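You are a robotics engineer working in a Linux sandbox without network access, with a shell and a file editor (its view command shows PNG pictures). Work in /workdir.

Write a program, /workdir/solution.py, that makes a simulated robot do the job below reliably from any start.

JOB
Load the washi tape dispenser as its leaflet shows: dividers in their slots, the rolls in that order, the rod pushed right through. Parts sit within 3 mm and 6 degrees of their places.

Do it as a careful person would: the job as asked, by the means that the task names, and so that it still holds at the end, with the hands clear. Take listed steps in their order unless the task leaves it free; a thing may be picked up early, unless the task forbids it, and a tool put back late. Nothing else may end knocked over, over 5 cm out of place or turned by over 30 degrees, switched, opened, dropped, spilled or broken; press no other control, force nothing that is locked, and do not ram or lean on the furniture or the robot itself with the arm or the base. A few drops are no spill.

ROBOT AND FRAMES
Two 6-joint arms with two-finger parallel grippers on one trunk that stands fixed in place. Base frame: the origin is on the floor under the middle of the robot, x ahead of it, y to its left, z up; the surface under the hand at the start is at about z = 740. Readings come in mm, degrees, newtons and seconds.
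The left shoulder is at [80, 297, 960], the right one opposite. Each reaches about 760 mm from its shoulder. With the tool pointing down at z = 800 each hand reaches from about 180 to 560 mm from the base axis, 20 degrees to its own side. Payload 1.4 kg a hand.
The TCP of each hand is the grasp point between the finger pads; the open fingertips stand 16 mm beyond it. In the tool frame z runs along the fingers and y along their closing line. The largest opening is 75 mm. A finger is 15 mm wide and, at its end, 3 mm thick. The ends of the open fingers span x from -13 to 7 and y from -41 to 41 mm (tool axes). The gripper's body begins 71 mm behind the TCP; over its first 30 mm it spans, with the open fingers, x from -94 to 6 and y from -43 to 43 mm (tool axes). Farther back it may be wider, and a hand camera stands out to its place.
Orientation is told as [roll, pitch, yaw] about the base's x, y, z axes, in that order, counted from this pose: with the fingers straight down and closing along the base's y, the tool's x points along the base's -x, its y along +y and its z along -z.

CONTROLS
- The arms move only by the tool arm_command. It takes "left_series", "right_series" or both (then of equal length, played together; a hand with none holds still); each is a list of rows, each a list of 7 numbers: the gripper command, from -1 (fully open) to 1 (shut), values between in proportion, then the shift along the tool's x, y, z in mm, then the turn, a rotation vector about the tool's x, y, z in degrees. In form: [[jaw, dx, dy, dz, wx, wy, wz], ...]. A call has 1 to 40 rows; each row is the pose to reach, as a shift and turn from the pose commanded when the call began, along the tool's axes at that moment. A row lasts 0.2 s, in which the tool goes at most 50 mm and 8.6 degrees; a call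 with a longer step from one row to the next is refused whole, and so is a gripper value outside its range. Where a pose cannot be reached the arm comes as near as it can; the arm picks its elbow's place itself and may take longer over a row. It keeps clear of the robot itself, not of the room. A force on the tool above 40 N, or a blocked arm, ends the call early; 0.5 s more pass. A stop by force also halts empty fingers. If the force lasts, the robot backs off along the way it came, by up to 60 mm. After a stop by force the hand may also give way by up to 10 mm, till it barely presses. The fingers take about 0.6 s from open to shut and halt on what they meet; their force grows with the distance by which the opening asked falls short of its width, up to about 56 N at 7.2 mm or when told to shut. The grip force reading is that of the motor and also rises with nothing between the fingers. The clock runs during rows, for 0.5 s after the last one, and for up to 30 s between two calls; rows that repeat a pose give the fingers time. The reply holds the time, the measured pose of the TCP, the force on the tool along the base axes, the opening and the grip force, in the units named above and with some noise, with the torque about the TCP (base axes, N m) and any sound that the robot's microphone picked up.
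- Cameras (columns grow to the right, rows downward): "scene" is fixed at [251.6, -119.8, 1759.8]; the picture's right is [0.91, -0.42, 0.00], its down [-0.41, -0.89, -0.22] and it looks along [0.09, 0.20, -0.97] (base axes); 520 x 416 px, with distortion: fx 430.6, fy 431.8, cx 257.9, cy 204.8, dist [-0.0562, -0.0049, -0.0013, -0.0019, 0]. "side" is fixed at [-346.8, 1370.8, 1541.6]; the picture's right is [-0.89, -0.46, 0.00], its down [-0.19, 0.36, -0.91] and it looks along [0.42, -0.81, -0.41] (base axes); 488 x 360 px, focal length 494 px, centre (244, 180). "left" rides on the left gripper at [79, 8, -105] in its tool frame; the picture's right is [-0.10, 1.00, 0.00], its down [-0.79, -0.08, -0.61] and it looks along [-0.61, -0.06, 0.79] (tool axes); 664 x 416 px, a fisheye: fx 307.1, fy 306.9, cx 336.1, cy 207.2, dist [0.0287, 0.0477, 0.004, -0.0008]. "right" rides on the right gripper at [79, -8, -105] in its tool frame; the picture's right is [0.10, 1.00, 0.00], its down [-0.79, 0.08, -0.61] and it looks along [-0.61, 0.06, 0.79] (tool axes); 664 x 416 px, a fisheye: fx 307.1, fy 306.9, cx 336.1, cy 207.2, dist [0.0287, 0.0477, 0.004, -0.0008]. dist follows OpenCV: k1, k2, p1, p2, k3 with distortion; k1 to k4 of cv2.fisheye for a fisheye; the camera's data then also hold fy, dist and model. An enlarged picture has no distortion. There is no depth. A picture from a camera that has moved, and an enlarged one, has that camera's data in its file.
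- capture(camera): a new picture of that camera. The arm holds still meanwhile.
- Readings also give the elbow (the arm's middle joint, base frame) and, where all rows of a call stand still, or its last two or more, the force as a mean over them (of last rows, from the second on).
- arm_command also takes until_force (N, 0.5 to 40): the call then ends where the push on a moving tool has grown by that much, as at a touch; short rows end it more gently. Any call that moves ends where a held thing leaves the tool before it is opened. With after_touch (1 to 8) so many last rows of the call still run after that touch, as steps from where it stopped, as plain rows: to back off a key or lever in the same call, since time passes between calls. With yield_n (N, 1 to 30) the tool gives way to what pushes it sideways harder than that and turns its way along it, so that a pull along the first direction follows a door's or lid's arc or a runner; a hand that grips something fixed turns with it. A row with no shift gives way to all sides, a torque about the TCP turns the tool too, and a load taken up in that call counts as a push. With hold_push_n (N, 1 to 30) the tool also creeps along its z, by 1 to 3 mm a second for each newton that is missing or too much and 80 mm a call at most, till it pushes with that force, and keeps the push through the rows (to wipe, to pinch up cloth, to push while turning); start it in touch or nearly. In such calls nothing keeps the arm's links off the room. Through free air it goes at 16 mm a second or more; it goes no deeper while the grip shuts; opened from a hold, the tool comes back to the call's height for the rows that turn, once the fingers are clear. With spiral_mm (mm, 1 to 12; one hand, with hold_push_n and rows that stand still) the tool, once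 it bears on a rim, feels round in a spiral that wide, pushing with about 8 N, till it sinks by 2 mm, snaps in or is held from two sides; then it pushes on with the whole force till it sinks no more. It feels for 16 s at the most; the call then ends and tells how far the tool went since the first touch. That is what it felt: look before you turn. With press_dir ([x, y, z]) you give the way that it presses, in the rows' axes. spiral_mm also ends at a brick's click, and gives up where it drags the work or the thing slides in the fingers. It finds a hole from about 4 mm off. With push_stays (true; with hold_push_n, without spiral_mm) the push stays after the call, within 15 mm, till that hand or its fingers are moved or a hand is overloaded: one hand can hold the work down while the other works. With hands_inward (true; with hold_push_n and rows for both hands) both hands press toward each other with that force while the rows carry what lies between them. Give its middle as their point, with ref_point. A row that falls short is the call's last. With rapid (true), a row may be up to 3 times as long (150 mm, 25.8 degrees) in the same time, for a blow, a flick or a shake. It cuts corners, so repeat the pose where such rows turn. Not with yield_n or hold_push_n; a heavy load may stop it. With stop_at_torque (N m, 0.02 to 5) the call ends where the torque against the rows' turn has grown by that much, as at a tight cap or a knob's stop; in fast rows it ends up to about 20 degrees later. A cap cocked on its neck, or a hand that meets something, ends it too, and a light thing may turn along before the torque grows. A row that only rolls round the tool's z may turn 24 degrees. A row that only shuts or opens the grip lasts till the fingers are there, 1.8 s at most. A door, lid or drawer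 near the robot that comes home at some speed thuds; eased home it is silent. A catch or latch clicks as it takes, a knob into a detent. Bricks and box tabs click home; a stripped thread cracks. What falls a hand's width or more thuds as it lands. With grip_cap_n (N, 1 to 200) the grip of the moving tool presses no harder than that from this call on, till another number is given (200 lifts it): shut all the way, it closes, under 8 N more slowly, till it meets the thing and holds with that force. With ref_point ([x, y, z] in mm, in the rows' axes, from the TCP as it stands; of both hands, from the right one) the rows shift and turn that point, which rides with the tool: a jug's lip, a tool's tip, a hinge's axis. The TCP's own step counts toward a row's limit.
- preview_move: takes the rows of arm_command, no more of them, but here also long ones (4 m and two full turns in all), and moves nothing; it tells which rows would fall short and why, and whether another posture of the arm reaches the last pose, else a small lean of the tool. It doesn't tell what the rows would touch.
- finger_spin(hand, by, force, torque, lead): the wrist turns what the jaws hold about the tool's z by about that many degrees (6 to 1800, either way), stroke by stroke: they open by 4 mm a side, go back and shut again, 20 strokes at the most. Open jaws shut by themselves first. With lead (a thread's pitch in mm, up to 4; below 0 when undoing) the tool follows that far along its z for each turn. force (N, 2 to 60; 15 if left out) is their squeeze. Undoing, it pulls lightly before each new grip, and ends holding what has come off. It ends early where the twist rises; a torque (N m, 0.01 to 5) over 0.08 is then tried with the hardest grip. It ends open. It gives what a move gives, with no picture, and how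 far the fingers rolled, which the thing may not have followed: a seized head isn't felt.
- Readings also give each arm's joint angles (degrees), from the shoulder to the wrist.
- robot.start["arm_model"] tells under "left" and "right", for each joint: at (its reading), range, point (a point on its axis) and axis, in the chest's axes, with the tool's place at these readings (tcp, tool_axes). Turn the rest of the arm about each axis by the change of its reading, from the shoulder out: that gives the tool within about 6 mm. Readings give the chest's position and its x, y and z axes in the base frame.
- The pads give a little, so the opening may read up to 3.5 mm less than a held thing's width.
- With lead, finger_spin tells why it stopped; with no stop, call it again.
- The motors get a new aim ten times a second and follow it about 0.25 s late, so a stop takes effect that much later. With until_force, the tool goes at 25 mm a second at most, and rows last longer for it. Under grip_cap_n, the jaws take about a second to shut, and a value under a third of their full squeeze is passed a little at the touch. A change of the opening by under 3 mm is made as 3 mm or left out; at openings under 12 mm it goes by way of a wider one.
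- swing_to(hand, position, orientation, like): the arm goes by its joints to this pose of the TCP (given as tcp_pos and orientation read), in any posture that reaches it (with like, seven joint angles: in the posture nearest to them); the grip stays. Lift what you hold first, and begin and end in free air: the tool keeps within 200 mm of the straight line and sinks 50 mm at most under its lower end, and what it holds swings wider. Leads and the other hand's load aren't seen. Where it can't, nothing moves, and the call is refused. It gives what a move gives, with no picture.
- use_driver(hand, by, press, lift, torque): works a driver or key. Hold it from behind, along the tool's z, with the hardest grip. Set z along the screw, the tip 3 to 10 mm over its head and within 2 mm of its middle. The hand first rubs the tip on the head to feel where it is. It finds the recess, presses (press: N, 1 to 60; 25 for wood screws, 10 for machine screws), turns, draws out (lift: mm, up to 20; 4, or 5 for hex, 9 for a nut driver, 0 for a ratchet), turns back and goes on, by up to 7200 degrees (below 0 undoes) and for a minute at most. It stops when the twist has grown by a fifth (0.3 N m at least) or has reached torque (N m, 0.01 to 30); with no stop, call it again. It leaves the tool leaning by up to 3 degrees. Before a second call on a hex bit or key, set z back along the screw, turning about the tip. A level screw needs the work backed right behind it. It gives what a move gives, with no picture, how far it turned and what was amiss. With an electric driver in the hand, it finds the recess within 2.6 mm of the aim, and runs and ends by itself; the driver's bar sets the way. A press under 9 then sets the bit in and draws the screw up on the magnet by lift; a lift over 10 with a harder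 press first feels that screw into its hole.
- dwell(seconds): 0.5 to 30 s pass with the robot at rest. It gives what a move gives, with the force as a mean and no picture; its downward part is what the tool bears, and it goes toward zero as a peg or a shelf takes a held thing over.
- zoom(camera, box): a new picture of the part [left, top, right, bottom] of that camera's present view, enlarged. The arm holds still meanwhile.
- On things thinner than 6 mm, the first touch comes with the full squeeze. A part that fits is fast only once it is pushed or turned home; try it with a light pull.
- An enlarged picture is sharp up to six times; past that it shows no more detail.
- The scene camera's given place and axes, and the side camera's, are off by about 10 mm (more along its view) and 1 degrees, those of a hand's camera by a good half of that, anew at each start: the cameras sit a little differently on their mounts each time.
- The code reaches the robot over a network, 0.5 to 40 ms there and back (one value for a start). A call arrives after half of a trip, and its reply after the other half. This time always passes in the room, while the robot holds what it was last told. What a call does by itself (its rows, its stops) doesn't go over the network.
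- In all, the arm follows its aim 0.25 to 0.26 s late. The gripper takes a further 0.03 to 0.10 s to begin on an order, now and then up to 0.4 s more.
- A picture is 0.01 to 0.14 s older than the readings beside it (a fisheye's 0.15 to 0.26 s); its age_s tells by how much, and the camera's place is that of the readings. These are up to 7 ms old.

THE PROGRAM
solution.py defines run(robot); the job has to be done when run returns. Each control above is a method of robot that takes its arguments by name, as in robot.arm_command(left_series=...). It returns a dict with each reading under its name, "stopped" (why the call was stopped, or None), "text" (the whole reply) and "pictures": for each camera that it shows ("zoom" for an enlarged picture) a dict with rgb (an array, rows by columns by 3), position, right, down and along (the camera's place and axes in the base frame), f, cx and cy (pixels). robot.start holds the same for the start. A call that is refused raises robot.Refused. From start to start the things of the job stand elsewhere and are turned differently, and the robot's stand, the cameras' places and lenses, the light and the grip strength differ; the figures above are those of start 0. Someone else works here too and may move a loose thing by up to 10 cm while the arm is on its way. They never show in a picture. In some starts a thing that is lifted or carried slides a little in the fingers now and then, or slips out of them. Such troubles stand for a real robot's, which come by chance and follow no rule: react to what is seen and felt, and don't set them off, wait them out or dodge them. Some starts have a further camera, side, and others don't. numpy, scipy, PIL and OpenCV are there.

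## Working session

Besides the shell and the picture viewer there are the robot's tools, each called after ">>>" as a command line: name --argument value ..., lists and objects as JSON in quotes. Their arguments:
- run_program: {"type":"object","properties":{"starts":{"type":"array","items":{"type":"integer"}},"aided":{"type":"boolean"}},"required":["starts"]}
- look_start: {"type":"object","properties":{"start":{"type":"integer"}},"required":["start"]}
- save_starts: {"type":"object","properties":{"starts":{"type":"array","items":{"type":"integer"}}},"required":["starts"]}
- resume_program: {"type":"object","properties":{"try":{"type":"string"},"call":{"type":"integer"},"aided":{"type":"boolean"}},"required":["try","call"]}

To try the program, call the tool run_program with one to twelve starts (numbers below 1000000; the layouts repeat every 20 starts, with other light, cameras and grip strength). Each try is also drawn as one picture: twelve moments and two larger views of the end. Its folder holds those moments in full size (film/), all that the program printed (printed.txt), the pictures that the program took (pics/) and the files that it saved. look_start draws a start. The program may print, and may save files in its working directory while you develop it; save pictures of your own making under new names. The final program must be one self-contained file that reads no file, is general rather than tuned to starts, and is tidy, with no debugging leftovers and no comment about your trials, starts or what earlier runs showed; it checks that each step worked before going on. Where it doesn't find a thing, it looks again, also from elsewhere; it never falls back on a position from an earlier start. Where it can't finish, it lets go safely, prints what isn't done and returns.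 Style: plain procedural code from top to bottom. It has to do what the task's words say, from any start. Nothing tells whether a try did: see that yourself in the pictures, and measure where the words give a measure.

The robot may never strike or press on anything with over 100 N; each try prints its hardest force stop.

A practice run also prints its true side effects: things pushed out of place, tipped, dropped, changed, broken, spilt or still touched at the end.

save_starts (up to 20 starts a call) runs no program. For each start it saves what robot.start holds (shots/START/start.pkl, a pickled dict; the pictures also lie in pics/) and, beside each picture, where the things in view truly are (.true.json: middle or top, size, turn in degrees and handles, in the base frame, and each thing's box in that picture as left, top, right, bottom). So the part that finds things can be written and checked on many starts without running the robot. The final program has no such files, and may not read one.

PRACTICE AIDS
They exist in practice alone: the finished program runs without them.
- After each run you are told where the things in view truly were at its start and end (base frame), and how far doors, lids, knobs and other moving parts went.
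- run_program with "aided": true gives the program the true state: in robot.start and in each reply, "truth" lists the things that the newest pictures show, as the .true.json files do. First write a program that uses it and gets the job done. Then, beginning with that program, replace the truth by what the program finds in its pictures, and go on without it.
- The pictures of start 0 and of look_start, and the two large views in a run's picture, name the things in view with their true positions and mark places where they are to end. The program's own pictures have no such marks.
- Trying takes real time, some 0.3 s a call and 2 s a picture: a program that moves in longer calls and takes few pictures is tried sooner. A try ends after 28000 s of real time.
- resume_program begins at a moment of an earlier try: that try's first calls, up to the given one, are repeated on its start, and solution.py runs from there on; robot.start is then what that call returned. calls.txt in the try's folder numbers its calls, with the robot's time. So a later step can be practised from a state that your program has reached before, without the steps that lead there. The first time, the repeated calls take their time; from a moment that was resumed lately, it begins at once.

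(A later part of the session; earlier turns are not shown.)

>>> run_program --starts '[99,100,101,102,103,104,105,106,107,108,109,110]'

```text
start 99: the program ran to its end; ended at 684 s after 575 calls; force stops 0; side effects: none; picture: runs/036_start99/film.png
truly, at the start (base frame, mm): wooden divider middle [484.0, -254.0, 772.0], turned -90.0 degrees; wooden divider middle [484.0, -294.0, 772.0], turned -90.0 degrees; wooden divider middle [484.0, -334.0, 772.0], turned -90.0 degrees; pink washi roll middle [454.0, 142.0, 771.0], turned 0.0 degrees; yellow washi roll middle [454.0, 246.0, 771.0], turned 0.0 degrees; green washi roll middle [454.0, 90.0, 771.0], turned 0.0 degrees; blue washi roll middle [454.0, 194.0, 771.0], turned 0.0 degrees; knobbed rod middle [349.0, -291.0, 766.0], turned 1.0 degrees; painting cloth middle [661.0, 457.0, 760.0], its own corners [[643.0, 454.0, 741.0], [602.0, 376.0, 747.0], [706.0, 427.0, 741.0], [756.0, 563.0, 758.0]], 29% lying open
truly, at the end (base frame, mm): wooden divider middle [470.0, -37.0, 780.0], turned -92.0 degrees; wooden divider middle [471.0, -9.0, 780.0], turned -92.0 degrees; wooden divider middle [469.0, -67.0, 780.0], turned -92.0 degrees; pink washi roll middle [472.0, 6.0, 785.0], turned -2.0 degrees; yellow washi roll middle [470.0, -24.0, 785.0], turned 178.0 degrees; green washi roll middle [469.0, -50.0, 785.0], turned -2.0 degrees; blue washi roll middle [468.0, -79.0, 785.0], turned -2.0 degrees; knobbed rod middle [469.0, -50.0, 785.0], turned 178.0 degrees; painting cloth middle [661.0, 457.0, 760.0], its own corners [[643.0, 454.0, 741.0], [602.0, 376.0, 747.0], [706.0, 427.0, 741.0], [756.0, 563.0, 758.0]], 29% lying open
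Setting the divider failed: the divider is not where it was.
Setting the divider failed: the divider is not where it was.
Done: the dispenser holds its dividers, the rolls pink, yellow, green, blue and the rod.

start 100: the program ran to its end; ended at 575 s after 557 calls; force stops 0; side effects: none; picture: runs/036_start100/film.png
truly, at the start (base frame, mm): wooden divider middle [384.0, -154.0, 772.0], turned -90.0 degrees; wooden divider middle [384.0, -194.0, 772.0], turned -90.0 degrees; wooden divider middle [384.0, -234.0, 772.0], turned -90.0 degrees; pink washi roll middle [354.0, 242.0, 771.0], turned 0.0 degrees; yellow washi roll middle [354.0, 346.0, 771.0], turned 0.0 degrees; green washi roll middle [354.0, 190.0, 771.0], turned 0.0 degrees; blue washi roll middle [354.0, 294.0, 771.0], turned 0.0 degrees; knobbed rod middle [249.0, -191.0, 766.0], turned 1.0 degrees; tape dispenser middle [350.0, 66.0, 776.0], turned -90.0 degrees; tape project board middle [334.0, 46.0, 753.0], turned -90.0 degrees; dispenser leaflet middle [655.0, -2.0, 873.0], turned -101.0 degrees
truly, at the end (base frame, mm): wooden divider middle [373.0, 87.0, 780.0], turned -92.0 degrees; wooden divider middle [372.0, 58.0, 780.0], turned -92.0 degrees; wooden divider middle [371.0, 29.0, 780.0], turned -92.0 degrees; pink washi roll middle [372.0, 100.0, 785.0], turned -2.0 degrees; yellow washi roll middle [372.0, 73.0, 785.0], turned 178.0 degrees; green washi roll middle [370.0, 44.0, 785.0], turned -2.0 degrees; blue washi roll middle [370.0, 16.0, 785.0], turned -2.0 degrees; knobbed rod middle [371.0, 46.0, 785.0], turned 178.0 degrees; tape dispenser middle [357.0, 59.0, 776.0], turned -92.0 degrees; tape project board middle [336.0, 44.0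, 753.0], turned -90.0 degrees; dispenser leaflet middle [655.0, -2.0, 873.0], turned -101.0 degrees
Done: the dispenser holds its dividers, the rolls pink, yellow, green, blue and the rod.

start 101: the program ran to its end; ended at 549 s after 531 calls; force stops 1, the hardest at 40 N; side effects: none; picture: runs/036_start101/film.png
truly, at the start (base frame, mm): wooden divider middle [434.0, -204.0, 772.0], turned -90.0 degrees; wooden divider middle [434.0, -244.0, 772.0], turned -90.0 degrees; wooden divider middle [434.0, -284.0, 772.0], turned -90.0 degrees; pink washi roll middle [404.0, 192.0, 771.0], turned 0.0 degrees; yellow washi roll middle [404.0, 296.0, 771.0], turned 0.0 degrees; green washi roll middle [404.0, 140.0, 771.0], turned 0.0 degrees; blue washi roll middle [404.0, 244.0, 771.0], turned 0.0 degrees; knobbed rod middle [299.0, -241.0, 766.0], turned 1.0 degrees; tape dispenser middle [400.0, 16.0, 776.0], turned -90.0 degrees; tape project board middle [384.0, -4.0, 753.0], turned -90.0 degrees; dispenser leaflet middle [663.0, 2.0, 873.0], turned -93.0 degrees
truly, at the end (base frame, mm): wooden divider middle [419.0, 12.0, 780.0], turned -93.0 degrees; wooden divider middle [420.0, 41.0, 780.0], turned -92.0 degrees; wooden divider middle [418.0, -16.0, 780.0], turned -92.0 degrees; pink washi roll middle [420.0, 57.0, 785.0], turned -2.0 degrees; yellow washi roll middle [419.0, 26.0, 785.0], turned -2.0 degrees; green washi roll middle [418.0, -2.0, 785.0], turned 177.0 degrees; blue washi roll middle [417.0, -30.0, 785.0], turned 177.0 degrees; knobbed rod middle [418.0, 0.0, 784.0], turned -2.0 degrees; tape dispenser middle [405.0, 13.0, 776.0], turned -93.0 degrees; tape project board middle [385.0, -5.0,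 753.0], turned -90.0 degrees; dispenser leaflet middle [663.0, 2.0, 873.0], turned -93.0 degrees
Done: the dispenser holds its dividers, the rolls pink, yellow, green, blue and the rod.

start 102: the program ran to its end; ended at 610 s after 586 calls; force stops 0; side effects: none; picture: runs/036_start102/film.png
truly, at the start (base frame, mm): wooden divider middle [484.0, -154.0, 772.0], turned -90.0 degrees; wooden divider middle [484.0, -194.0, 772.0], turned -90.0 degrees; wooden divider middle [484.0, -234.0, 772.0], turned -90.0 degrees; pink washi roll middle [454.0, 242.0, 771.0], turned 0.0 degrees; yellow washi roll middle [454.0, 346.0, 771.0], turned 0.0 degrees; green washi roll middle [454.0, 190.0, 771.0], turned 0.0 degrees; blue washi roll middle [454.0, 294.0, 771.0], turned 0.0 degrees; knobbed rod middle [349.0, -191.0, 766.0], turned 1.0 degrees; tape project board middle [434.0, 46.0, 753.0], turned -90.0 degrees; tape dispenser middle [450.0, 66.0, 776.0], turned -90.0 degrees
truly, at the end (base frame, mm): wooden divider middle [473.0, 89.0, 780.0], turned -92.0 degrees; wooden divider middle [471.0, 32.0, 780.0], turned -92.0 degrees; wooden divider middle [472.0, 60.0, 780.0], turned -92.0 degrees; pink washi roll middle [473.0, 104.0, 785.0], turned -1.0 degrees; yellow washi roll middle [472.0, 76.0, 785.0], turned 0.0 degrees; green washi roll middle [471.0, 47.0, 785.0], turned -4.0 degrees; blue washi roll middle [470.0, 18.0, 785.0], turned -2.0 degrees; knobbed rod middle [471.0, 48.0, 785.0], turned -2.0 degrees; tape project board middle [436.0, 45.0, 753.0], turned -90.0 degrees; tape dispenser middle [457.0, 61.0, 776.0], turned -92.0 degrees
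Setting the rod failed: the rod is not in the fingers.
Done: the dispenser holds its dividers, the rolls pink, yellow, green, blue and the rod.

start 103: the program ran to its end; ended at 642 s after 576 calls; force stops 1, the hardest at 46 N; side effects: none; picture: runs/036_start103/film.png
truly, at the start (base frame, mm): wooden divider middle [384.0, -304.0, 772.0], turned -90.0 degrees; wooden divider middle [384.0, -344.0, 772.0], turned -90.0 degrees; wooden divider middle [384.0, -384.0, 772.0], turned -90.0 degrees; pink washi roll middle [354.0, 92.0, 771.0], turned 0.0 degrees; yellow washi roll middle [354.0, 196.0, 771.0], turned 0.0 degrees; green washi roll middle [354.0, 40.0, 771.0], turned 0.0 degrees; blue washi roll middle [354.0, 144.0, 771.0], turned 0.0 degrees; knobbed rod middle [249.0, -341.0, 766.0], turned 1.0 degrees; tape dispenser middle [350.0, -84.0, 776.0], turned -90.0 degrees; tape project board middle [334.0, -104.0, 753.0], turned -90.0 degrees; dispenser leaflet middle [662.0, -58.0, 873.0], turned -99.0 degrees
truly, at the end (base frame, mm): wooden divider middle [367.0, -115.0, 780.0], turned -93.0 degrees; wooden divider middle [370.0, -58.0, 780.0], turned -93.0 degrees; wooden divider middle [368.0, -87.0, 780.0], turned -93.0 degrees; pink washi roll middle [370.0, -43.0, 785.0], turned -3.0 degrees; yellow washi roll middle [369.0, -72.0, 785.0], turned -3.0 degrees; green washi roll middle [367.0, -100.0, 785.0], turned -3.0 degrees; blue washi roll middle [366.0, -128.0, 785.0], turned -2.0 degrees; knobbed rod middle [367.0, -99.0, 785.0], turned -3.0 degrees; tape dispenser middle [354.0, -85.0, 776.0], turned -93.0 degrees; tape project board middle [335.0, -105.0, 753.0], turned -90.0 degrees; dispenser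 leaflet middle [662.0, -58.0, 873.0], turned -99.0 degrees
Setting the rod failed: the dispenser is not where it was.
Setting the rod failed: the rod is not to be seen in the fingers.
Done: the dispenser holds its dividers, the rolls pink, yellow, green, blue and the rod.

start 104: the program ran to its end; ended at 538 s after 539 calls; force stops 0; side effects: none; picture: runs/036_start104/film.png
truly, at the start (base frame, mm): wooden divider middle [384.0, -254.0, 772.0], turned -90.0 degrees; wooden divider middle [384.0, -294.0, 772.0], turned -90.0 degrees; wooden divider middle [384.0, -334.0, 772.0], turned -90.0 degrees; pink washi roll middle [354.0, 142.0, 771.0], turned 0.0 degrees; yellow washi roll middle [354.0, 246.0, 771.0], turned 0.0 degrees; green washi roll middle [354.0, 90.0, 771.0], turned 0.0 degrees; blue washi roll middle [354.0, 194.0, 771.0], turned 0.0 degrees; knobbed rod middle [249.0, -291.0, 766.0], turned 1.0 degrees; tape dispenser middle [350.0, -34.0, 776.0], turned -90.0 degrees; tape project board middle [334.0, -54.0, 753.0], turned -90.0 degrees; dispenser leaflet middle [621.0, -9.0, 873.0], turned -94.0 degrees
truly, at the end (base frame, mm): wooden divider middle [370.0, -11.0, 780.0], turned -91.0 degrees; wooden divider middle [369.0, -69.0, 780.0], turned -91.0 degrees; wooden divider middle [369.0, -41.0, 780.0], turned -91.0 degrees; pink washi roll middle [370.0, 3.0, 785.0], turned -1.0 degrees; yellow washi roll middle [369.0, -26.0, 785.0], turned 1.0 degrees; green washi roll middle [369.0, -54.0, 785.0], turned -1.0 degrees; blue washi roll middle [368.0, -82.0, 785.0], turned -1.0 degrees; knobbed rod middle [368.0, -53.0, 785.0], turned 179.0 degrees; tape dispenser middle [355.0, -40.0, 776.0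], turned -91.0 degrees; tape project board middle [335.0, -56.0, 753.0], turned -90.0 degrees; dispenser leaflet middle [621.0, -9.0, 873.0], turned -94.0 degrees
Done: the dispenser holds its dividers, the rolls pink, yellow, green, blue and the rod.

start 105: the program ran to its end; ended at 562 s after 552 calls; force stops 0; side effects: none; picture: runs/036_start105/film.png
truly, at the start (base frame, mm): wooden divider middle [384.0, -154.0, 772.0], turned -90.0 degrees; wooden divider middle [384.0, -194.0, 772.0], turned -90.0 degrees; wooden divider middle [384.0, -234.0, 772.0], turned -90.0 degrees; pink washi roll middle [354.0, 242.0, 771.0], turned 0.0 degrees; yellow washi roll middle [354.0, 346.0, 771.0], turned 0.0 degrees; green washi roll middle [354.0, 190.0, 771.0], turned 0.0 degrees; blue washi roll middle [354.0, 294.0, 771.0], turned 0.0 degrees; knobbed rod middle [249.0, -191.0, 766.0], turned 1.0 degrees; tape dispenser middle [350.0, 66.0, 776.0], turned -90.0 degrees; tape project board middle [334.0, 46.0, 753.0], turned -90.0 degrees; dispenser leaflet middle [646.0, 178.0, 873.0], turned -101.0 degrees
truly, at the end (base frame, mm): wooden divider middle [372.0, 88.0, 780.0], turned -92.0 degrees; wooden divider middle [372.0, 60.0, 780.0], turned -92.0 degrees; wooden divider middle [371.0, 31.0, 780.0], turned -92.0 degrees; pink washi roll middle [372.0, 103.0, 785.0], turned 178.0 degrees; yellow washi roll middle [371.0, 73.0, 785.0], turned 179.0 degrees; green washi roll middle [371.0, 45.0, 785.0], turned 178.0 degrees; blue washi roll middle [370.0, 16.0, 785.0], turned -2.0 degrees; knobbed rod middle [371.0, 47.0, 785.0], turned 178.0 degrees; tape dispenser middle [357.0, 60.0, 776.0], turned -92.0 degrees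; tape project board middle [336.0, 44.0, 753.0], turned -90.0 degrees; dispenser leaflet middle [646.0, 178.0, 873.0], turned -101.0 degrees
Done: the dispenser holds its dividers, the rolls pink, yellow, green, blue and the rod.

start 106: the program ran to its end; ended at 566 s after 520 calls; force stops 0; side effects: none; picture: runs/036_start106/film.png
truly, at the start (base frame, mm): wooden divider middle [434.0, -204.0, 772.0], turned -90.0 degrees; wooden divider middle [434.0, -244.0, 772.0], turned -90.0 degrees; wooden divider middle [434.0, -284.0, 772.0], turned -90.0 degrees; pink washi roll middle [404.0, 192.0, 771.0], turned 0.0 degrees; yellow washi roll middle [404.0, 296.0, 771.0], turned 0.0 degrees; green washi roll middle [404.0, 140.0, 771.0], turned 0.0 degrees; blue washi roll middle [404.0, 244.0, 771.0], turned 0.0 degrees; knobbed rod middle [299.0, -241.0, 766.0], turned 1.0 degrees; tape dispenser middle [400.0, 16.0, 776.0], turned -90.0 degrees; tape project board middle [384.0, -4.0, 753.0], turned -90.0 degrees; dispenser leaflet middle [654.0, 28.0, 873.0], turned -94.0 degrees
truly, at the end (base frame, mm): wooden divider middle [420.0, 10.0, 780.0], turned -91.0 degrees; wooden divider middle [421.0, 39.0, 780.0], turned -91.0 degrees; wooden divider middle [419.0, -19.0, 780.0], turned -91.0 degrees; pink washi roll middle [420.0, 53.0, 785.0], turned -1.0 degrees; yellow washi roll middle [420.0, 24.0, 785.0], turned -2.0 degrees; green washi roll middle [419.0, -5.0, 785.0], turned -2.0 degrees; blue washi roll middle [419.0, -34.0, 785.0], turned 178.0 degrees; knobbed rod middle [419.0, -3.0, 785.0], turned 179.0 degrees; tape dispenser middle [405.0, 10.0, 776.0], turned -91.0 degrees; tape project board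 middle [385.0, -6.0, 753.0], turned -90.0 degrees; dispenser leaflet middle [654.0, 28.0, 873.0], turned -94.0 degrees
Done: the dispenser holds its dividers, the rolls pink, yellow, green, blue and the rod.

start 107: the program ran to its end; ended at 514 s after 510 calls; force stops 0; side effects: none; picture: runs/036_start107/film.png
truly, at the start (base frame, mm): wooden divider middle [384.0, -254.0, 772.0], turned -90.0 degrees; wooden divider middle [384.0, -294.0, 772.0], turned -90.0 degrees; wooden divider middle [384.0, -334.0, 772.0], turned -90.0 degrees; pink washi roll middle [354.0, 142.0, 771.0], turned 0.0 degrees; yellow washi roll middle [354.0, 246.0, 771.0], turned 0.0 degrees; green washi roll middle [354.0, 90.0, 771.0], turned 0.0 degrees; blue washi roll middle [354.0, 194.0, 771.0], turned 0.0 degrees; knobbed rod middle [249.0, -291.0, 766.0], turned 1.0 degrees; tape dispenser middle [350.0, -34.0, 776.0], turned -90.0 degrees; tape project board middle [334.0, -54.0, 753.0], turned -90.0 degrees; dispenser leaflet middle [658.0, -118.0, 873.0], turned -77.0 degrees
truly, at the end (base frame, mm): wooden divider middle [369.0, -40.0, 780.0], turned -91.0 degrees; wooden divider middle [370.0, -12.0, 780.0], turned -91.0 degrees; wooden divider middle [368.0, -69.0, 780.0], turned -91.0 degrees; pink washi roll middle [369.0, 1.0, 785.0], turned -2.0 degrees; yellow washi roll middle [369.0, -26.0, 785.0], turned -1.0 degrees; green washi roll middle [368.0, -54.0, 785.0], turned -1.0 degrees; blue washi roll middle [367.0, -84.0, 785.0], turned -1.0 degrees; knobbed rod middle [368.0, -53.0, 785.0], turned -1.0 degrees; tape dispenser middle [355.0, -40.0, 776.0], turned -91.0 degrees; tape project board middle [335.0,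 -55.0, 753.0], turned -90.0 degrees; dispenser leaflet middle [658.0, -118.0, 873.0], turned -77.0 degrees
Done: the dispenser holds its dividers, the rolls pink, yellow, green, blue and the rod.

start 108: the program ran to its end; ended at 602 s after 538 calls; force stops 0; side effects: none; picture: runs/036_start108/film.png
truly, at the start (base frame, mm): wooden divider middle [434.0, -304.0, 772.0], turned -90.0 degrees; wooden divider middle [434.0, -344.0, 772.0], turned -90.0 degrees; wooden divider middle [434.0, -384.0, 772.0], turned -90.0 degrees; pink washi roll middle [404.0, 92.0, 771.0], turned 0.0 degrees; yellow washi roll middle [404.0, 196.0, 771.0], turned 0.0 degrees; green washi roll middle [404.0, 40.0, 771.0], turned 0.0 degrees; blue washi roll middle [404.0, 144.0, 771.0], turned 0.0 degrees; knobbed rod middle [299.0, -341.0, 766.0], turned 1.0 degrees; tape dispenser middle [400.0, -84.0, 776.0], turned -90.0 degrees; tape project board middle [384.0, -104.0, 753.0], turned -90.0 degrees; dispenser leaflet middle [706.0, -65.0, 873.0], turned -88.0 degrees
truly, at the end (base frame, mm): wooden divider middle [420.0, -63.0, 780.0], turned -92.0 degrees; wooden divider middle [418.0, -121.0, 780.0], turned -92.0 degrees; wooden divider middle [419.0, -92.0, 780.0], turned -92.0 degrees; pink washi roll middle [421.0, -47.0, 785.0], turned -2.0 degrees; yellow washi roll middle [419.0, -76.0, 785.0], turned -2.0 degrees; green washi roll middle [419.0, -106.0, 785.0], turned 178.0 degrees; blue washi roll middle [418.0, -133.0, 785.0], turned -2.0 degrees; knobbed rod middle [418.0, -104.0, 785.0], turned -2.0 degrees; tape dispenser middle [405.0, -91.0, 776.0], turned -92.0 degrees; tape project board middle [385.0, -106.0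, 753.0], turned -90.0 degrees; dispenser leaflet middle [706.0, -65.0, 873.0], turned -88.0 degrees
Done: the dispenser holds its dividers, the rolls pink, yellow, green, blue and the rod.

start 109: the program ran to its end; ended at 564 s after 526 calls; force stops 0; side effects: none; picture: runs/036_start109/film.png
truly, at the start (base frame, mm): wooden divider middle [484.0, -154.0, 772.0], turned -90.0 degrees; wooden divider middle [484.0, -194.0, 772.0], turned -90.0 degrees; wooden divider middle [484.0, -234.0, 772.0], turned -90.0 degrees; pink washi roll middle [454.0, 242.0, 771.0], turned 0.0 degrees; yellow washi roll middle [454.0, 346.0, 771.0], turned 0.0 degrees; green washi roll middle [454.0, 190.0, 771.0], turned 0.0 degrees; blue washi roll middle [454.0, 294.0, 771.0], turned 0.0 degrees; knobbed rod middle [349.0, -191.0, 766.0], turned 1.0 degrees
truly, at the end (base frame, mm): wooden divider middle [470.0, 33.0, 780.0], turned -92.0 degrees; wooden divider middle [471.0, 62.0, 780.0], turned -92.0 degrees; wooden divider middle [472.0, 91.0, 780.0], turned -92.0 degrees; pink washi roll middle [472.0, 106.0, 785.0], turned 0.0 degrees; yellow washi roll middle [471.0, 76.0, 785.0], turned 178.0 degrees; green washi roll middle [471.0, 47.0, 785.0], turned -2.0 degrees; blue washi roll middle [470.0, 18.0, 785.0], turned 178.0 degrees; knobbed rod middle [470.0, 49.0, 785.0], turned -2.0 degrees
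Done: the dispenser holds its dividers, the rolls pink, yellow, green, blue and the rod.

start 110: the program ran to its end; ended at 537 s after 521 calls; force stops 0; side effects: none; picture: runs/036_start110/film.png
truly, at the start (base frame, mm): wooden divider middle [384.0, -254.0, 772.0], turned -90.0 degrees; wooden divider middle [384.0, -294.0, 772.0], turned -90.0 degrees; wooden divider middle [384.0, -334.0, 772.0], turned -90.0 degrees; pink washi roll middle [354.0, 142.0, 771.0], turned 0.0 degrees; yellow washi roll middle [354.0, 246.0, 771.0], turned 0.0 degrees; green washi roll middle [354.0, 90.0, 771.0], turned 0.0 degrees; blue washi roll middle [354.0, 194.0, 771.0], turned 0.0 degrees; knobbed rod middle [249.0, -291.0, 766.0], turned 1.0 degrees; tape dispenser middle [350.0, -34.0, 776.0], turned -90.0 degrees; tape project board middle [334.0, -54.0, 753.0], turned -90.0 degrees; dispenser leaflet middle [659.0, 31.0, 873.0], turned -105.0 degrees
truly, at the end (base frame, mm): wooden divider middle [369.0, -41.0, 780.0], turned -91.0 degrees; wooden divider middle [370.0, -12.0, 780.0], turned -91.0 degrees; wooden divider middle [369.0, -70.0, 780.0], turned -91.0 degrees; pink washi roll middle [370.0, 3.0, 785.0], turned -1.0 degrees; yellow washi roll middle [369.0, -27.0, 785.0], turned -1.0 degrees; green washi roll middle [368.0, -55.0, 785.0], turned -1.0 degrees; blue washi roll middle [368.0, -84.0, 785.0], turned -2.0 degrees; knobbed rod middle [368.0, -54.0, 785.0], turned 179.0 degrees; tape dispenser middle [355.0, -41.0, 776.0], turned -91.0 degrees; tape project board middle [335.0, -56.0, 753.0], turned -90.0 degrees; dispenser leaflet middle [659.0, 31.0, 873.0], turned -105.0 degrees
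Done: the dispenser holds its dividers, the rolls pink, yellow, green, blue and the rod.
```

```bash
cd /workdir && cmp solution.py final_v2.py && python3 - <<'EOF'
import numpy as np
# final truth lines: dispenser (x,y,yaw) or None, dividers, rolls, rod
R={
99:(None,-92,[(470,-37),(471,-9),(469,-67)],[(472,6),(470,-24),(469,-50),(468,-79)],(469,-50)),
100:((357,59),-92,[(373,87),(372,58),(371,29)],[(372,100),(372,73),(370,44),(370,16)],(371,46)),
101:((405,13),-92.5,[(419,12),(420,41),(418,-16)],[(420,57),(419,26),(418,-2),(417,-30)],(418,0)),
102:((457,61),-92,[(473,89),(471,32),(472,60)],[(473,104),(472,76),(471,47),(470,18)],(471,48)),
103:((354,-85),-93,[(367,-115),(370,-58),(368,-87)],[(370,-43),(369,-72),(367,-100),(366,-128)],(367,-99)),
104:((355,-40),-91,[(370,-11),(369,-69),(369,-41)],[(370,3),(369,-26),(369,-54),(368,-82)],(368,-53)),
105:((357,60),-92,[(372,88),(372,60),(371,31)],[(372,103),(371,73),(371,45),(370,16)],(371,47)),
106:((405,10),-91,[(420,10),(421,39),(419,-19)],[(420,53),(420,24),(419,-5),(419,-34)],(419,-3)),
107:((355,-40),-91,[(369,-40),(370,-12),(368,-69)],[(369,1),(369,-26),(368,-54),(367,-84)],(368,-53)),
108:((405,-91),-92,[(420,-63),(418,-121),(419,-92)],[(421,-47),(419,-76),(419,-106),(418,-133)],(418,-104)),
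109:(None,-92,[(470,33),(471,62),(472,91)],[(472,106),(471,76),(471,47),(470,18)],(470,49)),
110:((355,-41),-91,[(369,-41),(370,-12),(369,-70)],[(370,3),(369,-27),(368,-55),(368,-84)],(368,-54))}
for s,(D,yaw,div,rolls,rod) in R.items():
    a=np.radians(yaw+90); A=np.array([[np.cos(a),-np.sin(a)],[np.sin(a),np.cos(a)]])
    O=np.array(D)+A@(14.3,0) if D else np.mean(div,0)
    loc=lambda p:(np.array(p,float)-O)@A
    d=loc(sorted(div,key=lambda p:-p[1]))-[(0,28.65),(0,0),(0,-28.65)]
    r=loc(rolls)-[(0,43),(0,14.3),(0,-14.3),(0,-43)]
    print(s,'dividers',np.linalg.norm(d,axis=1).max().round(1),'rolls',np.linalg.norm(r,axis=1).max().round(1),'rod',np.linalg.norm(loc(rod)-(0,-12.4)).round(1), '' if D else '(relative to the dividers)')
EOF
for s in 99 101 102 103; do echo == $s; grep -niE "stop|left the|thud|slid" runs/036_start$s/calls.txt | cut -c1-230 | head -12; done; head -3 runs/036_start103/calls.txt | cut -c1-300
```

```text
99 dividers 0.7 rolls 2.0 rod 0.6 (relative to the dividers)
100 dividers 1.1 rolls 1.7 rod 0.2 
101 dividers 0.5 rolls 2.0 rod 0.7 
102 dividers 0.9 rolls 1.2 rod 0.2 
103 dividers 1.3 rolls 0.7 rod 1.1 
104 dividers 0.8 rolls 1.4 rod 1.1 
105 dividers 0.9 rolls 1.1 rod 0.2 
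106 dividers 1.3 rolls 0.9 rod 0.4 
107 dividers 0.8 rolls 2.0 rod 1.1 
108 dividers 0.9 rolls 1.5 rod 0.9 
109 dividers 0.4 rolls 1.1 rod 0.8 (relative to the dividers)
110 dividers 0.6 rolls 1.3 rod 1.1 
== 99
== 101
== 102
== 103
1 1.9 s arm_command
2 2.0 s zoom
3 3.6 s arm_command
```

View /workdir/runs/036_start103/film.png

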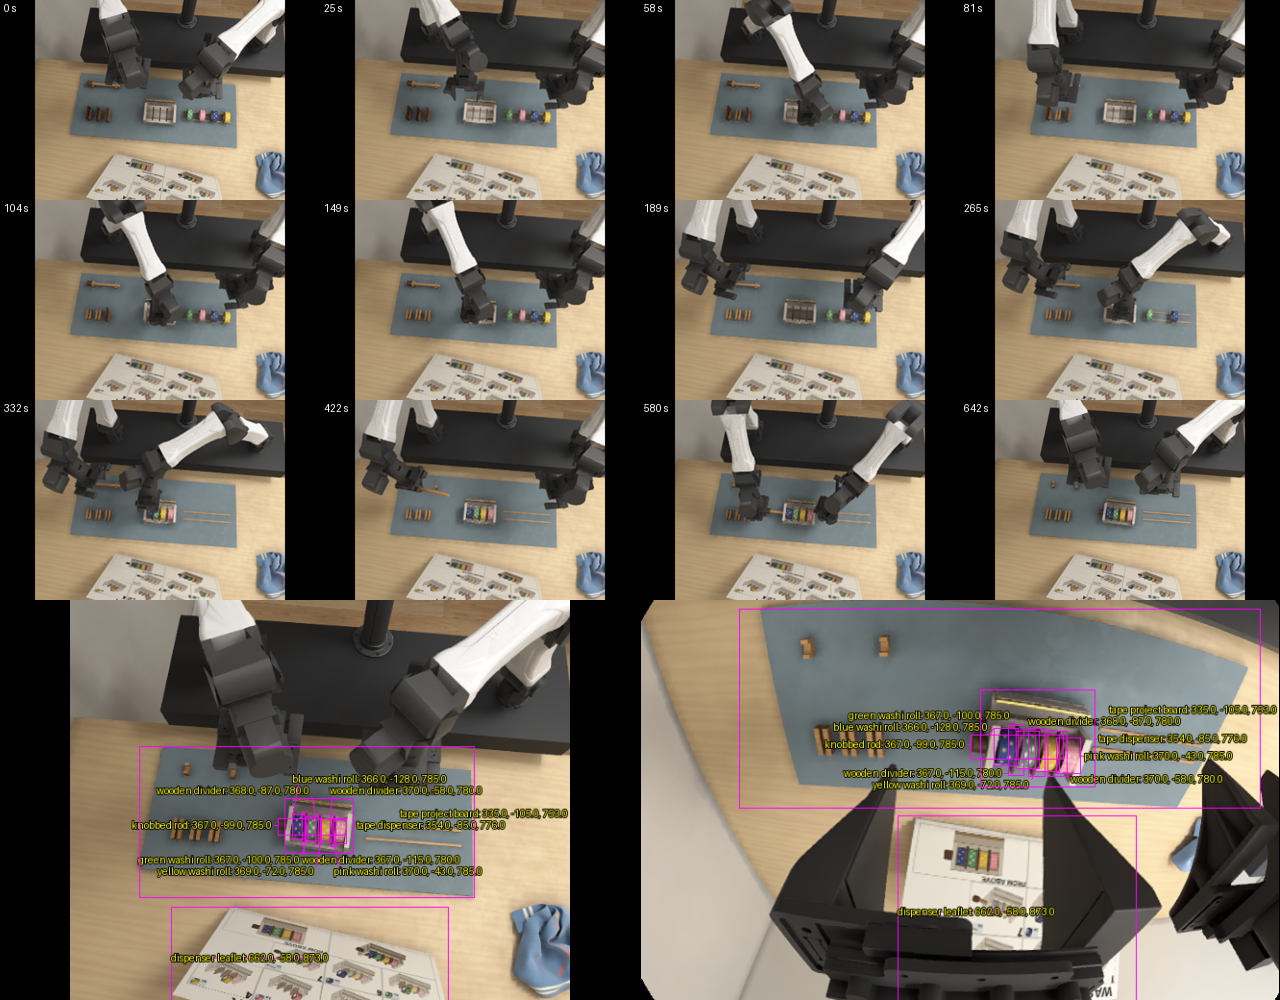

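```bash
cd /workdir && cmp solution.py final_v2.py && cat mont.py && for s in 99 102 103; do echo == $s; ls runs/036_start$s/pics/*.png | wc -l; ls runs/036_start$s/pics/ | grep -v zoom | grep png | tr '\n' ' '; echo; cat runs/036_start$s/printed.txt | cut -c1-200; grep -n capture runs/036_start$s/calls.txt | cut -d: -f2 | tr '\n' ';'; echo; done; ls runs/036_start103 | tr '\n' ' '
```

```text
import sys, cv2, numpy as np
def mont(files, out, cols=3, w=664, h=None, label=True):
    ims=[]
    for f in files:
        im=cv2.imread(f) if isinstance(f,str) else f
        s=w/im.shape[1]
        if h and im.shape[0]*s>h: s=h/im.shape[0]
        im=cv2.resize(im,None,fx=s,fy=s,interpolation=cv2.INTER_AREA if s<1 else cv2.INTER_CUBIC)
        if label and isinstance(f,str): cv2.putText(im,'/'.join(f.split('/')[1::2])[-34:],(3,14),0,0.45,(0,255,255),1)
        ims.append(im)
    rows=[]
    for i in range(0,len(ims),cols):
        r=ims[i:i+cols]; H=max(x.shape[0] for x in r)
        row=np.zeros((H,w*cols,3),np.uint8)
        for j,x in enumerate(r): row[:x.shape[0],j*w:j*w+min(w,x.shape[1])]=x[:,:w]
        rows.append(row)
    cv2.imwrite(out,np.vstack(rows))
if __name__=='__main__':
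    mont(sys.argv[4:],sys.argv[1],int(sys.argv[2]),int(sys.argv[3]))
== 99
307
000_left.png 000_right.png 000_scene.png 000_side.png 005_left.png 008_left.png 010_left.png 014_right.png 016_right.png 020_right.png 033_right.png 038_right.png 097_right.png 127_right.png 156_right.png 216_right.png 276_left.png 320_left.png 364_left.png 412_left.png 463_right.png 
Setting the divider failed: the divider is not where it was.
Setting the divider failed: the divider is not where it was.
Done: the dispenser holds its dividers, the rolls pink, yellow, green, blue and the rod.
5 4.9 s capture;7 6.9 s capture;9 9.5 s capture;12 41.8 s capture;14 44.0 s capture;17 76.5 s capture;28 93.7 s capture;33 98.9 s capture;85 147.5 s capture;111 184.6 s capture;137 221.5 s capture;193 271.1 s capture;250 325.6 s capture;292 364.7 s capture;334 405.1 s capture;380 445.5 s capture;429 501.1 s capture;
== 102
315
000_left.png 000_right.png 000_scene.png 000_side.png 005_left.png 008_left.png 021_right.png 026_right.png 098_right.png 155_right.png 212_left.png 272_left.png 321_left.png 369_left.png 436_right.png 442_left.png 476_right.png 
Setting the rod failed: the rod is not in the fingers.
Done: the dispenser holds its dividers, the rolls pink, yellow, green, blue and the rod.
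5 4.5 s capture;7 6.1 s capture;18 23.5 s capture;23 29.0 s capture;86 84.0 s capture;135 130.1 s capture;187 178.6 s capture;243 223.6 s capture;289 264.6 s capture;334 303.1 s capture;398 364.8 s capture;403 373.5 s capture;435 420.0 s capture;
== 103
302
000_left.png 000_right.png 000_scene.png 000_side.png 005_left.png 008_left.png 021_right.png 027_right.png 091_right.png 154_right.png 226_left.png 272_left.png 324_left.png 376_left.png 430_right.png 
Setting the rod failed: the dispenser is not where it was.
Setting the rod failed: the rod is not to be seen in the fingers.
Done: the dispenser holds its dividers, the rolls pink, yellow, green, blue and the rod.
5 3.7 s capture;7 5.9 s capture;18 23.9 s capture;23 29.6 s capture;78 81.1 s capture;133 129.6 s capture;198 190.7 s capture;241 229.3 s capture;290 272.8 s capture;339 313.9 s capture;390 371.0 s capture;
calls.txt film film.png pics printed.txt solution.py 
```

```bash
cd /workdir && pick(){ for f in runs/036_start$1/pics/*.png; do n=$(basename $f | cut -d_ -f1); n=$((10#$n)); [ $n -ge $2 -a $n -le $3 ] && echo $f; done; }; python3 mont.py /tmp/a.png 6 260 $(pick 102 442 480) && python3 mont.py /tmp/b.png 6 260 $(pick 103 431 490 | head -24) && python3 mont.py /tmp/c.png 6 260 $(pick 99 38 215 | head -0) $(pick 99 97 160 | head -30); sed -n '390,450p' runs/036_start103/calls.txt | tr '\n' ';'
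```

```text
390 371.0 s capture;391 371.1 s zoom;392 372.6 s arm_command;393 372.6 s zoom;394 377.4 s arm_command;395 378.5 s arm_command;396 378.5 s zoom;397 380.1 s arm_command;398 380.1 s zoom;399 382.1 s arm_command;400 382.1 s zoom;401 383.9 s arm_command;402 385.2 s arm_command;403 386.5 s arm_command;404 388.9 s arm_command;405 388.9 s zoom;406 399.3 s zoom;407 411.2 s arm_command;408 414.5 s arm_command;409 417.8 s arm_command;410 418.7 s arm_command;411 418.7 s zoom;412 422.0 s arm_command;413 422.0 s zoom;414 425.4 s arm_command;415 425.4 s zoom;416 438.7 s zoom;417 439.0 s zoom;418 442.3 s arm_command;419 445.6 s arm_command;420 448.9 s arm_command;421 449.8 s arm_command;422 449.8 s zoom;423 452.8 s arm_command;424 452.8 s zoom;425 457.3 s arm_command;426 457.3 s zoom;427 458.5 s zoom;428 458.8 s zoom;429 462.4 s arm_command;430 462.4 s zoom;431 462.6 s zoom;432 465.6 s arm_command;433 466.6 s arm_command;434 466.6 s zoom;435 469.1 s arm_command;436 469.1 s zoom;437 470.4 s arm_command;438 470.4 s zoom;439 471.5 s arm_command;440 471.5 s zoom;441 475.8 s arm_command;442 475.9 s zoom;443 478.6 s arm_command;444 478.6 s zoom;445 478.8 s zoom;446 481.6 s arm_command;447 481.6 s zoom;448 481.9 s zoom;449 484.1 s arm_command;450 484.1 s zoom;
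```

View /tmp/a.png

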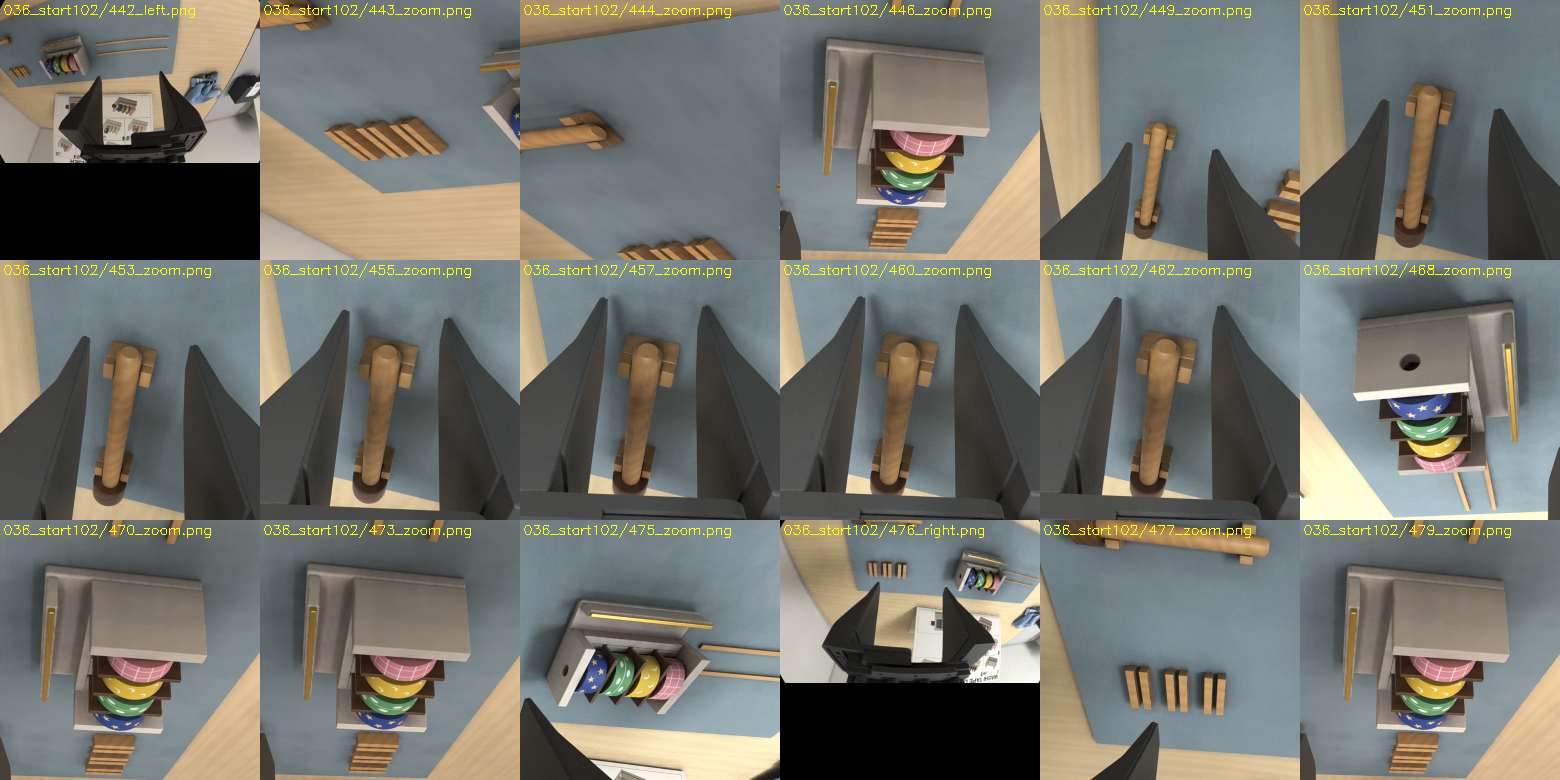

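View /tmp/b.png

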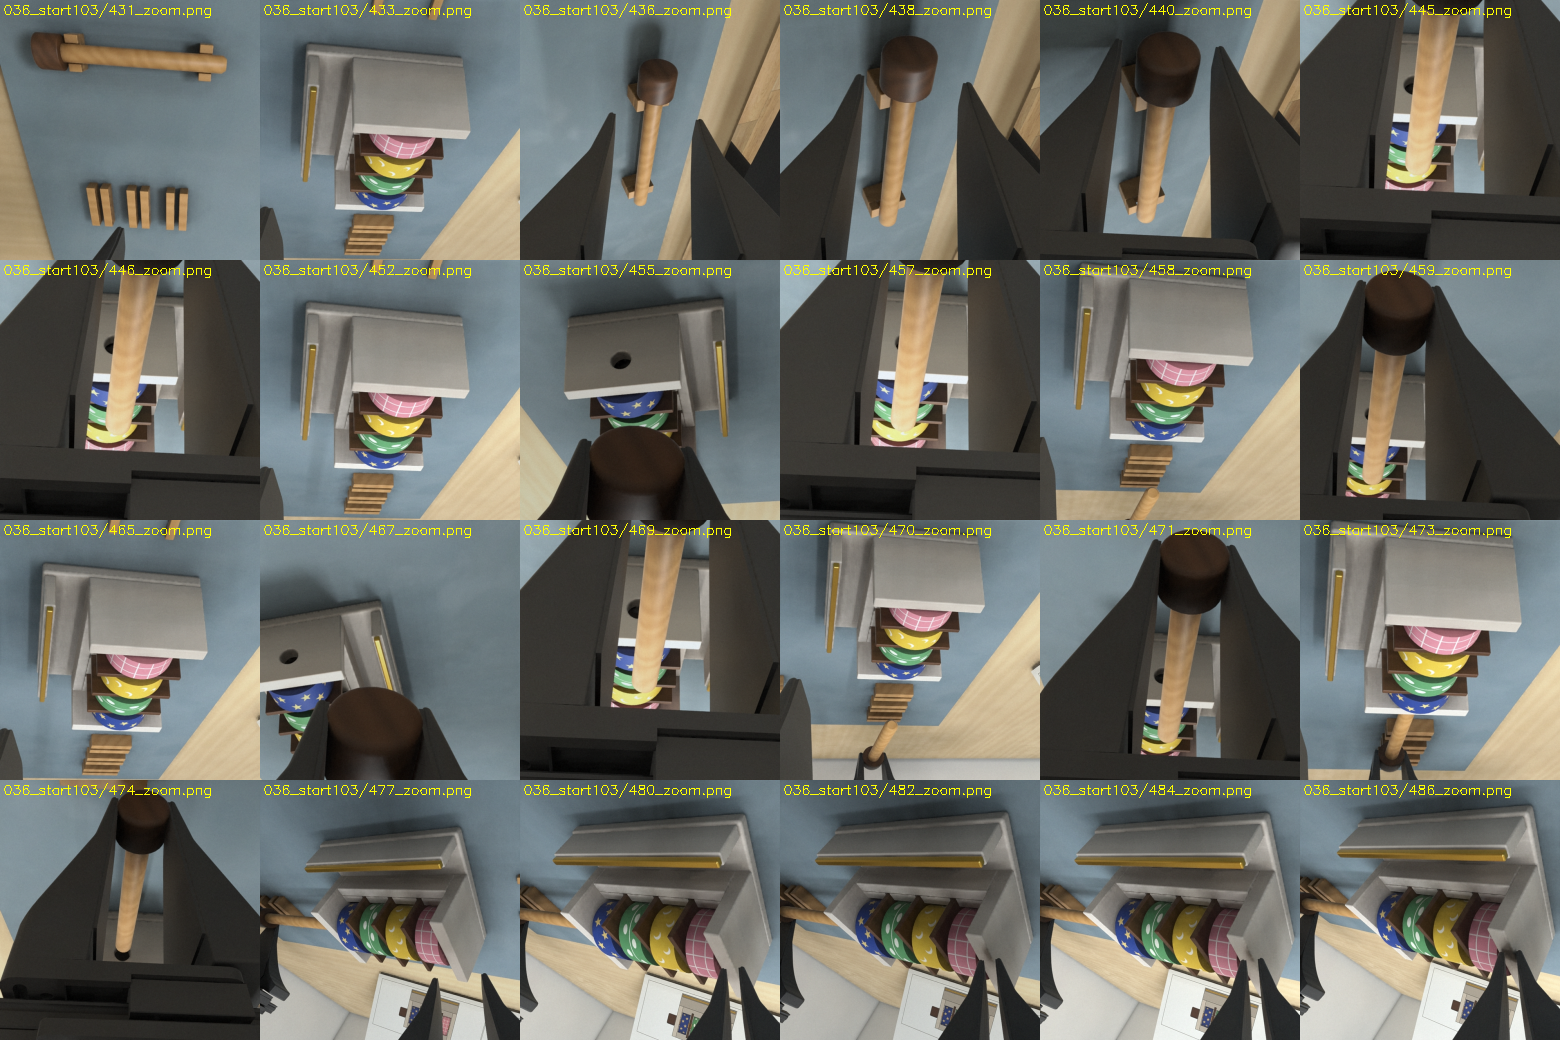

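View /tmp/c.png

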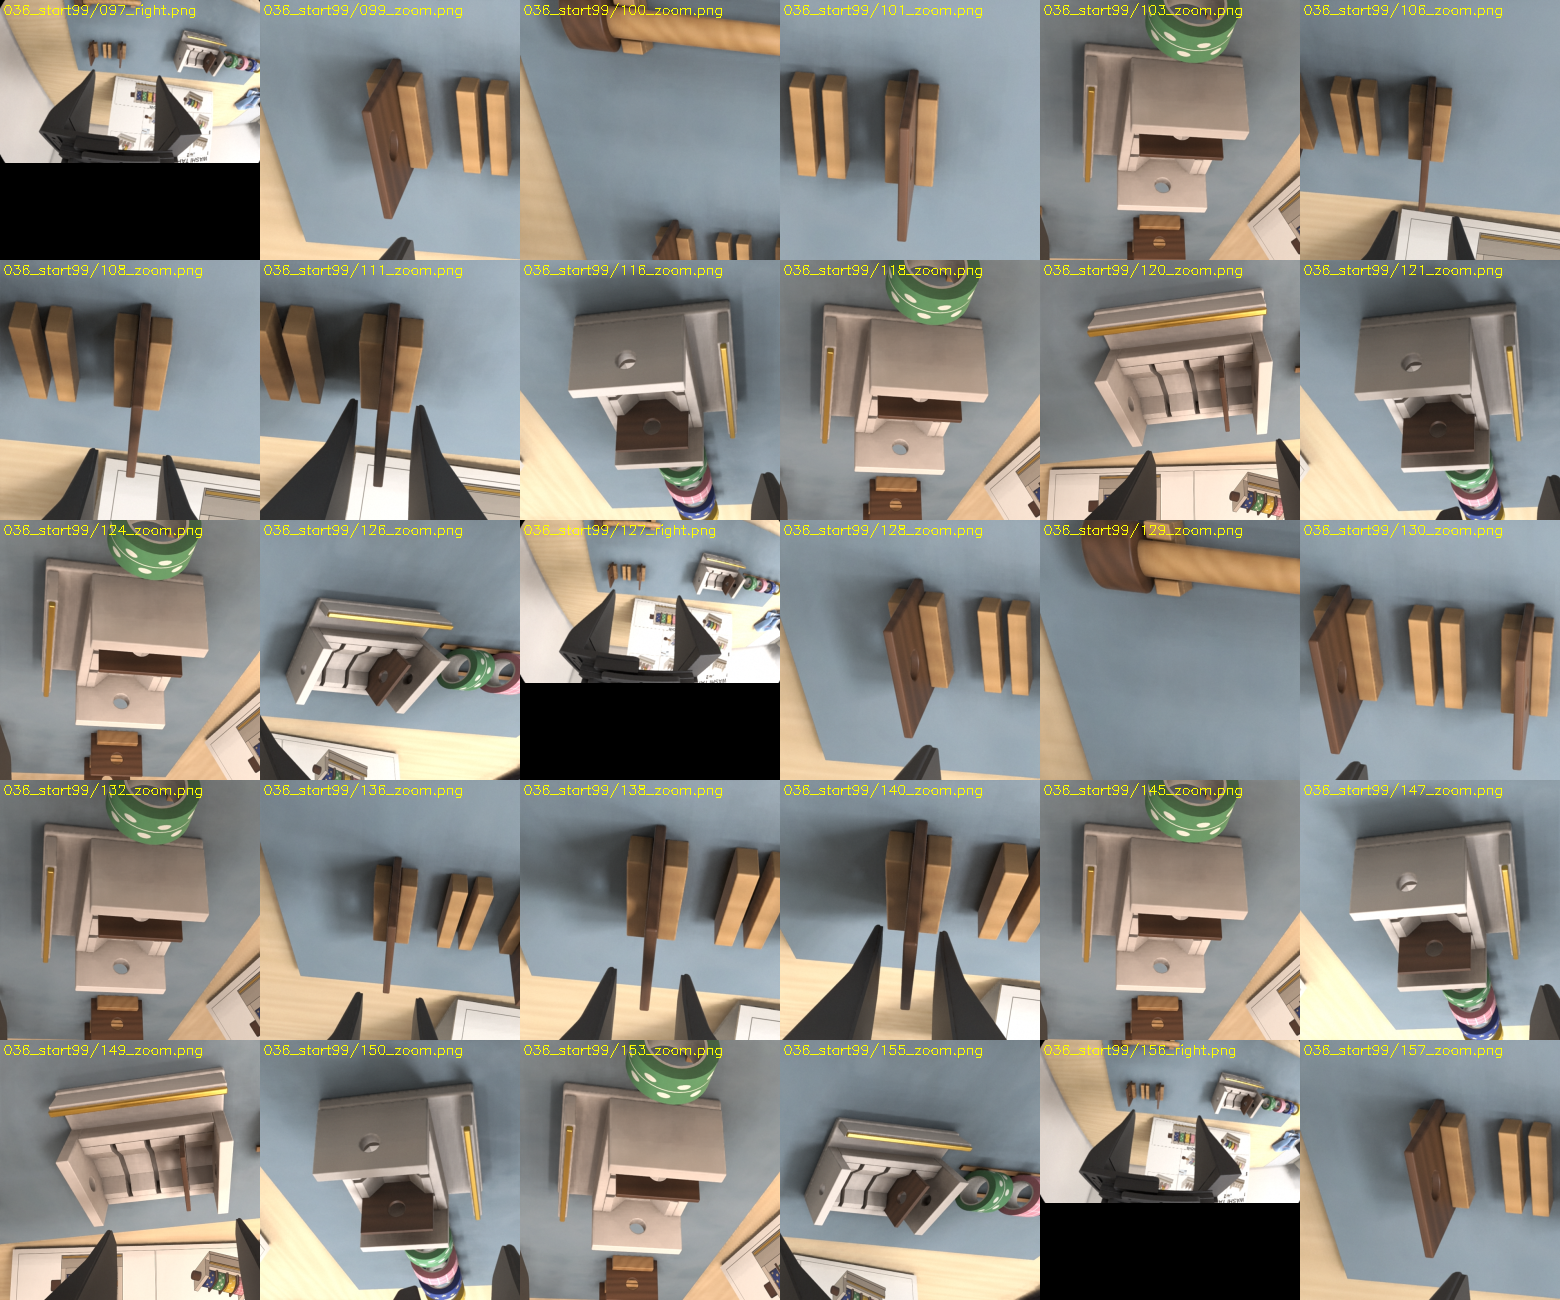

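```bash
cd /workdir && ./mk.sh x_rec.py && cat lg sm; grep -n "#dev" src/40_survey.py src/50_parts.py | cut -c1-210
```

```text
#!/bin/bash
d=$(ls -d /workdir/runs/*_start$1 | tail -1); echo $d; sed 's/  */ /g; s/\[ /[/g; s/ \]/]/g' $d/log.txt
#!/bin/bash
# summary of the latest runs' logs
for s in "$@"; do d=$(ls -d /workdir/runs/*_start$s | tail -1); echo "== $d"; grep -E "^(RESULT|braced|TROUBLE|NOTE)" $d/log.txt | sed 's/  */ /g; s/\[ /[/g; s/ \]/]/g' | cut -c1-150; grep "  push" $d/log.txt | awk '{printf "%d:%d ", $2, $3} END {print ""}'; done
src/40_survey.py:49:    save_map(flat, masks, picture)  #dev
src/40_survey.py:63:    log("NOTE dispenser" if norm(twist(change)[5]) > 1.2 else "squared", twist(rig["dispenser"]).round(1), rig["left"]["offsets"].round(1), rig["right"]["offsets"].round(1))  #dev
src/40_survey.py:89:                log("spot", hand, rough, middle, yaw, share, twist(found))  #dev
src/40_survey.py:91:                    draw(view, [(DISPENSER, found)], "spot")  #dev
src/40_survey.py:168:            log("spot", part["name"], hand, radius, share, in_dispenser(rig, pose))  #dev
src/40_survey.py:169:            draw(view, [(part["shape"], pose)], "spot", screens_for(rig, part))  #dev
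src/40_survey.py:209:        log("row", [ROLL_COLOURS[k] for k in order], areas, pitch, np.array(knobs))  #dev
src/40_survey.py:223:        log("NOTE order", order)  #dev
src/50_parts.py:85:    found = load_pose(state)  #dev
src/50_parts.py:86:    log("held", part["name"], side["share"], np.array([share_of([c]) for c in counts]), in_dispenser(rig, found @ frame(part["lead"])), "dT", state[:6].round(1), "dG", state[6:].round(1), "F"
src/50_parts.py:87:    for k in (1, 2): draw(scene(state)[k][0], [(shape, found), (body, dispenser)], "held", scene(state)[k][3] + [(shape, found)])  #dev
src/50_parts.py:129:    log("loose", part["name"], share, twist(inv(guess) @ pose), _N[0] + 1)  #dev
src/50_parts.py:130:    draw(view, [(part["shape"], pose)], "loose", screens)  #dev
src/50_parts.py:149:    log("closed", reading(rig, hand, "width"), reading(rig, hand, "grip_force"), rig["readings"]["time_s"])  #dev
src/50_parts.py:176:    log("rooms", np.array(rooms).round())  #dev
src/50_parts.py:196:    log("RESULT", part["name"], share, twist(inv(seat) @ pose), rig["readings"]["time_s"])  #dev
src/50_parts.py:197:    for view in views: draw(view, [(part["shape"], pose)], "seated", screens)  #dev
src/50_parts.py:240:            log("  feel", corner, reach, start[corner] * (1, 0, 1) + moved[corner], reading(rig, hand, "contact_force"))  #dev
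src/50_parts.py:284:        log("  ease", aside, above, reading(rig, hand, "contact_force"))  #dev
src/50_parts.py:301:        log("TROUBLE roll blocked")  #dev
src/50_parts.py:346:    log("braced", twist(inv(tip) @ tool_pose(rig, "left")), reading(rig, "left", "contact_force"), reading(rig, "left", "width"))  #dev
src/50_parts.py:413:            log("  push", depth, push, len(rows), "knob", in_dispenser(rig, held_pose(rig, "right") @ frame(knob) @ step(ry=-spin)), reading(rig, "right", "contact_force"), reading(rig, "lef
src/50_parts.py:430:    log("RESULT rod", part["depth"], twist(part["place"]), rig["readings"]["time_s"])  #dev
```

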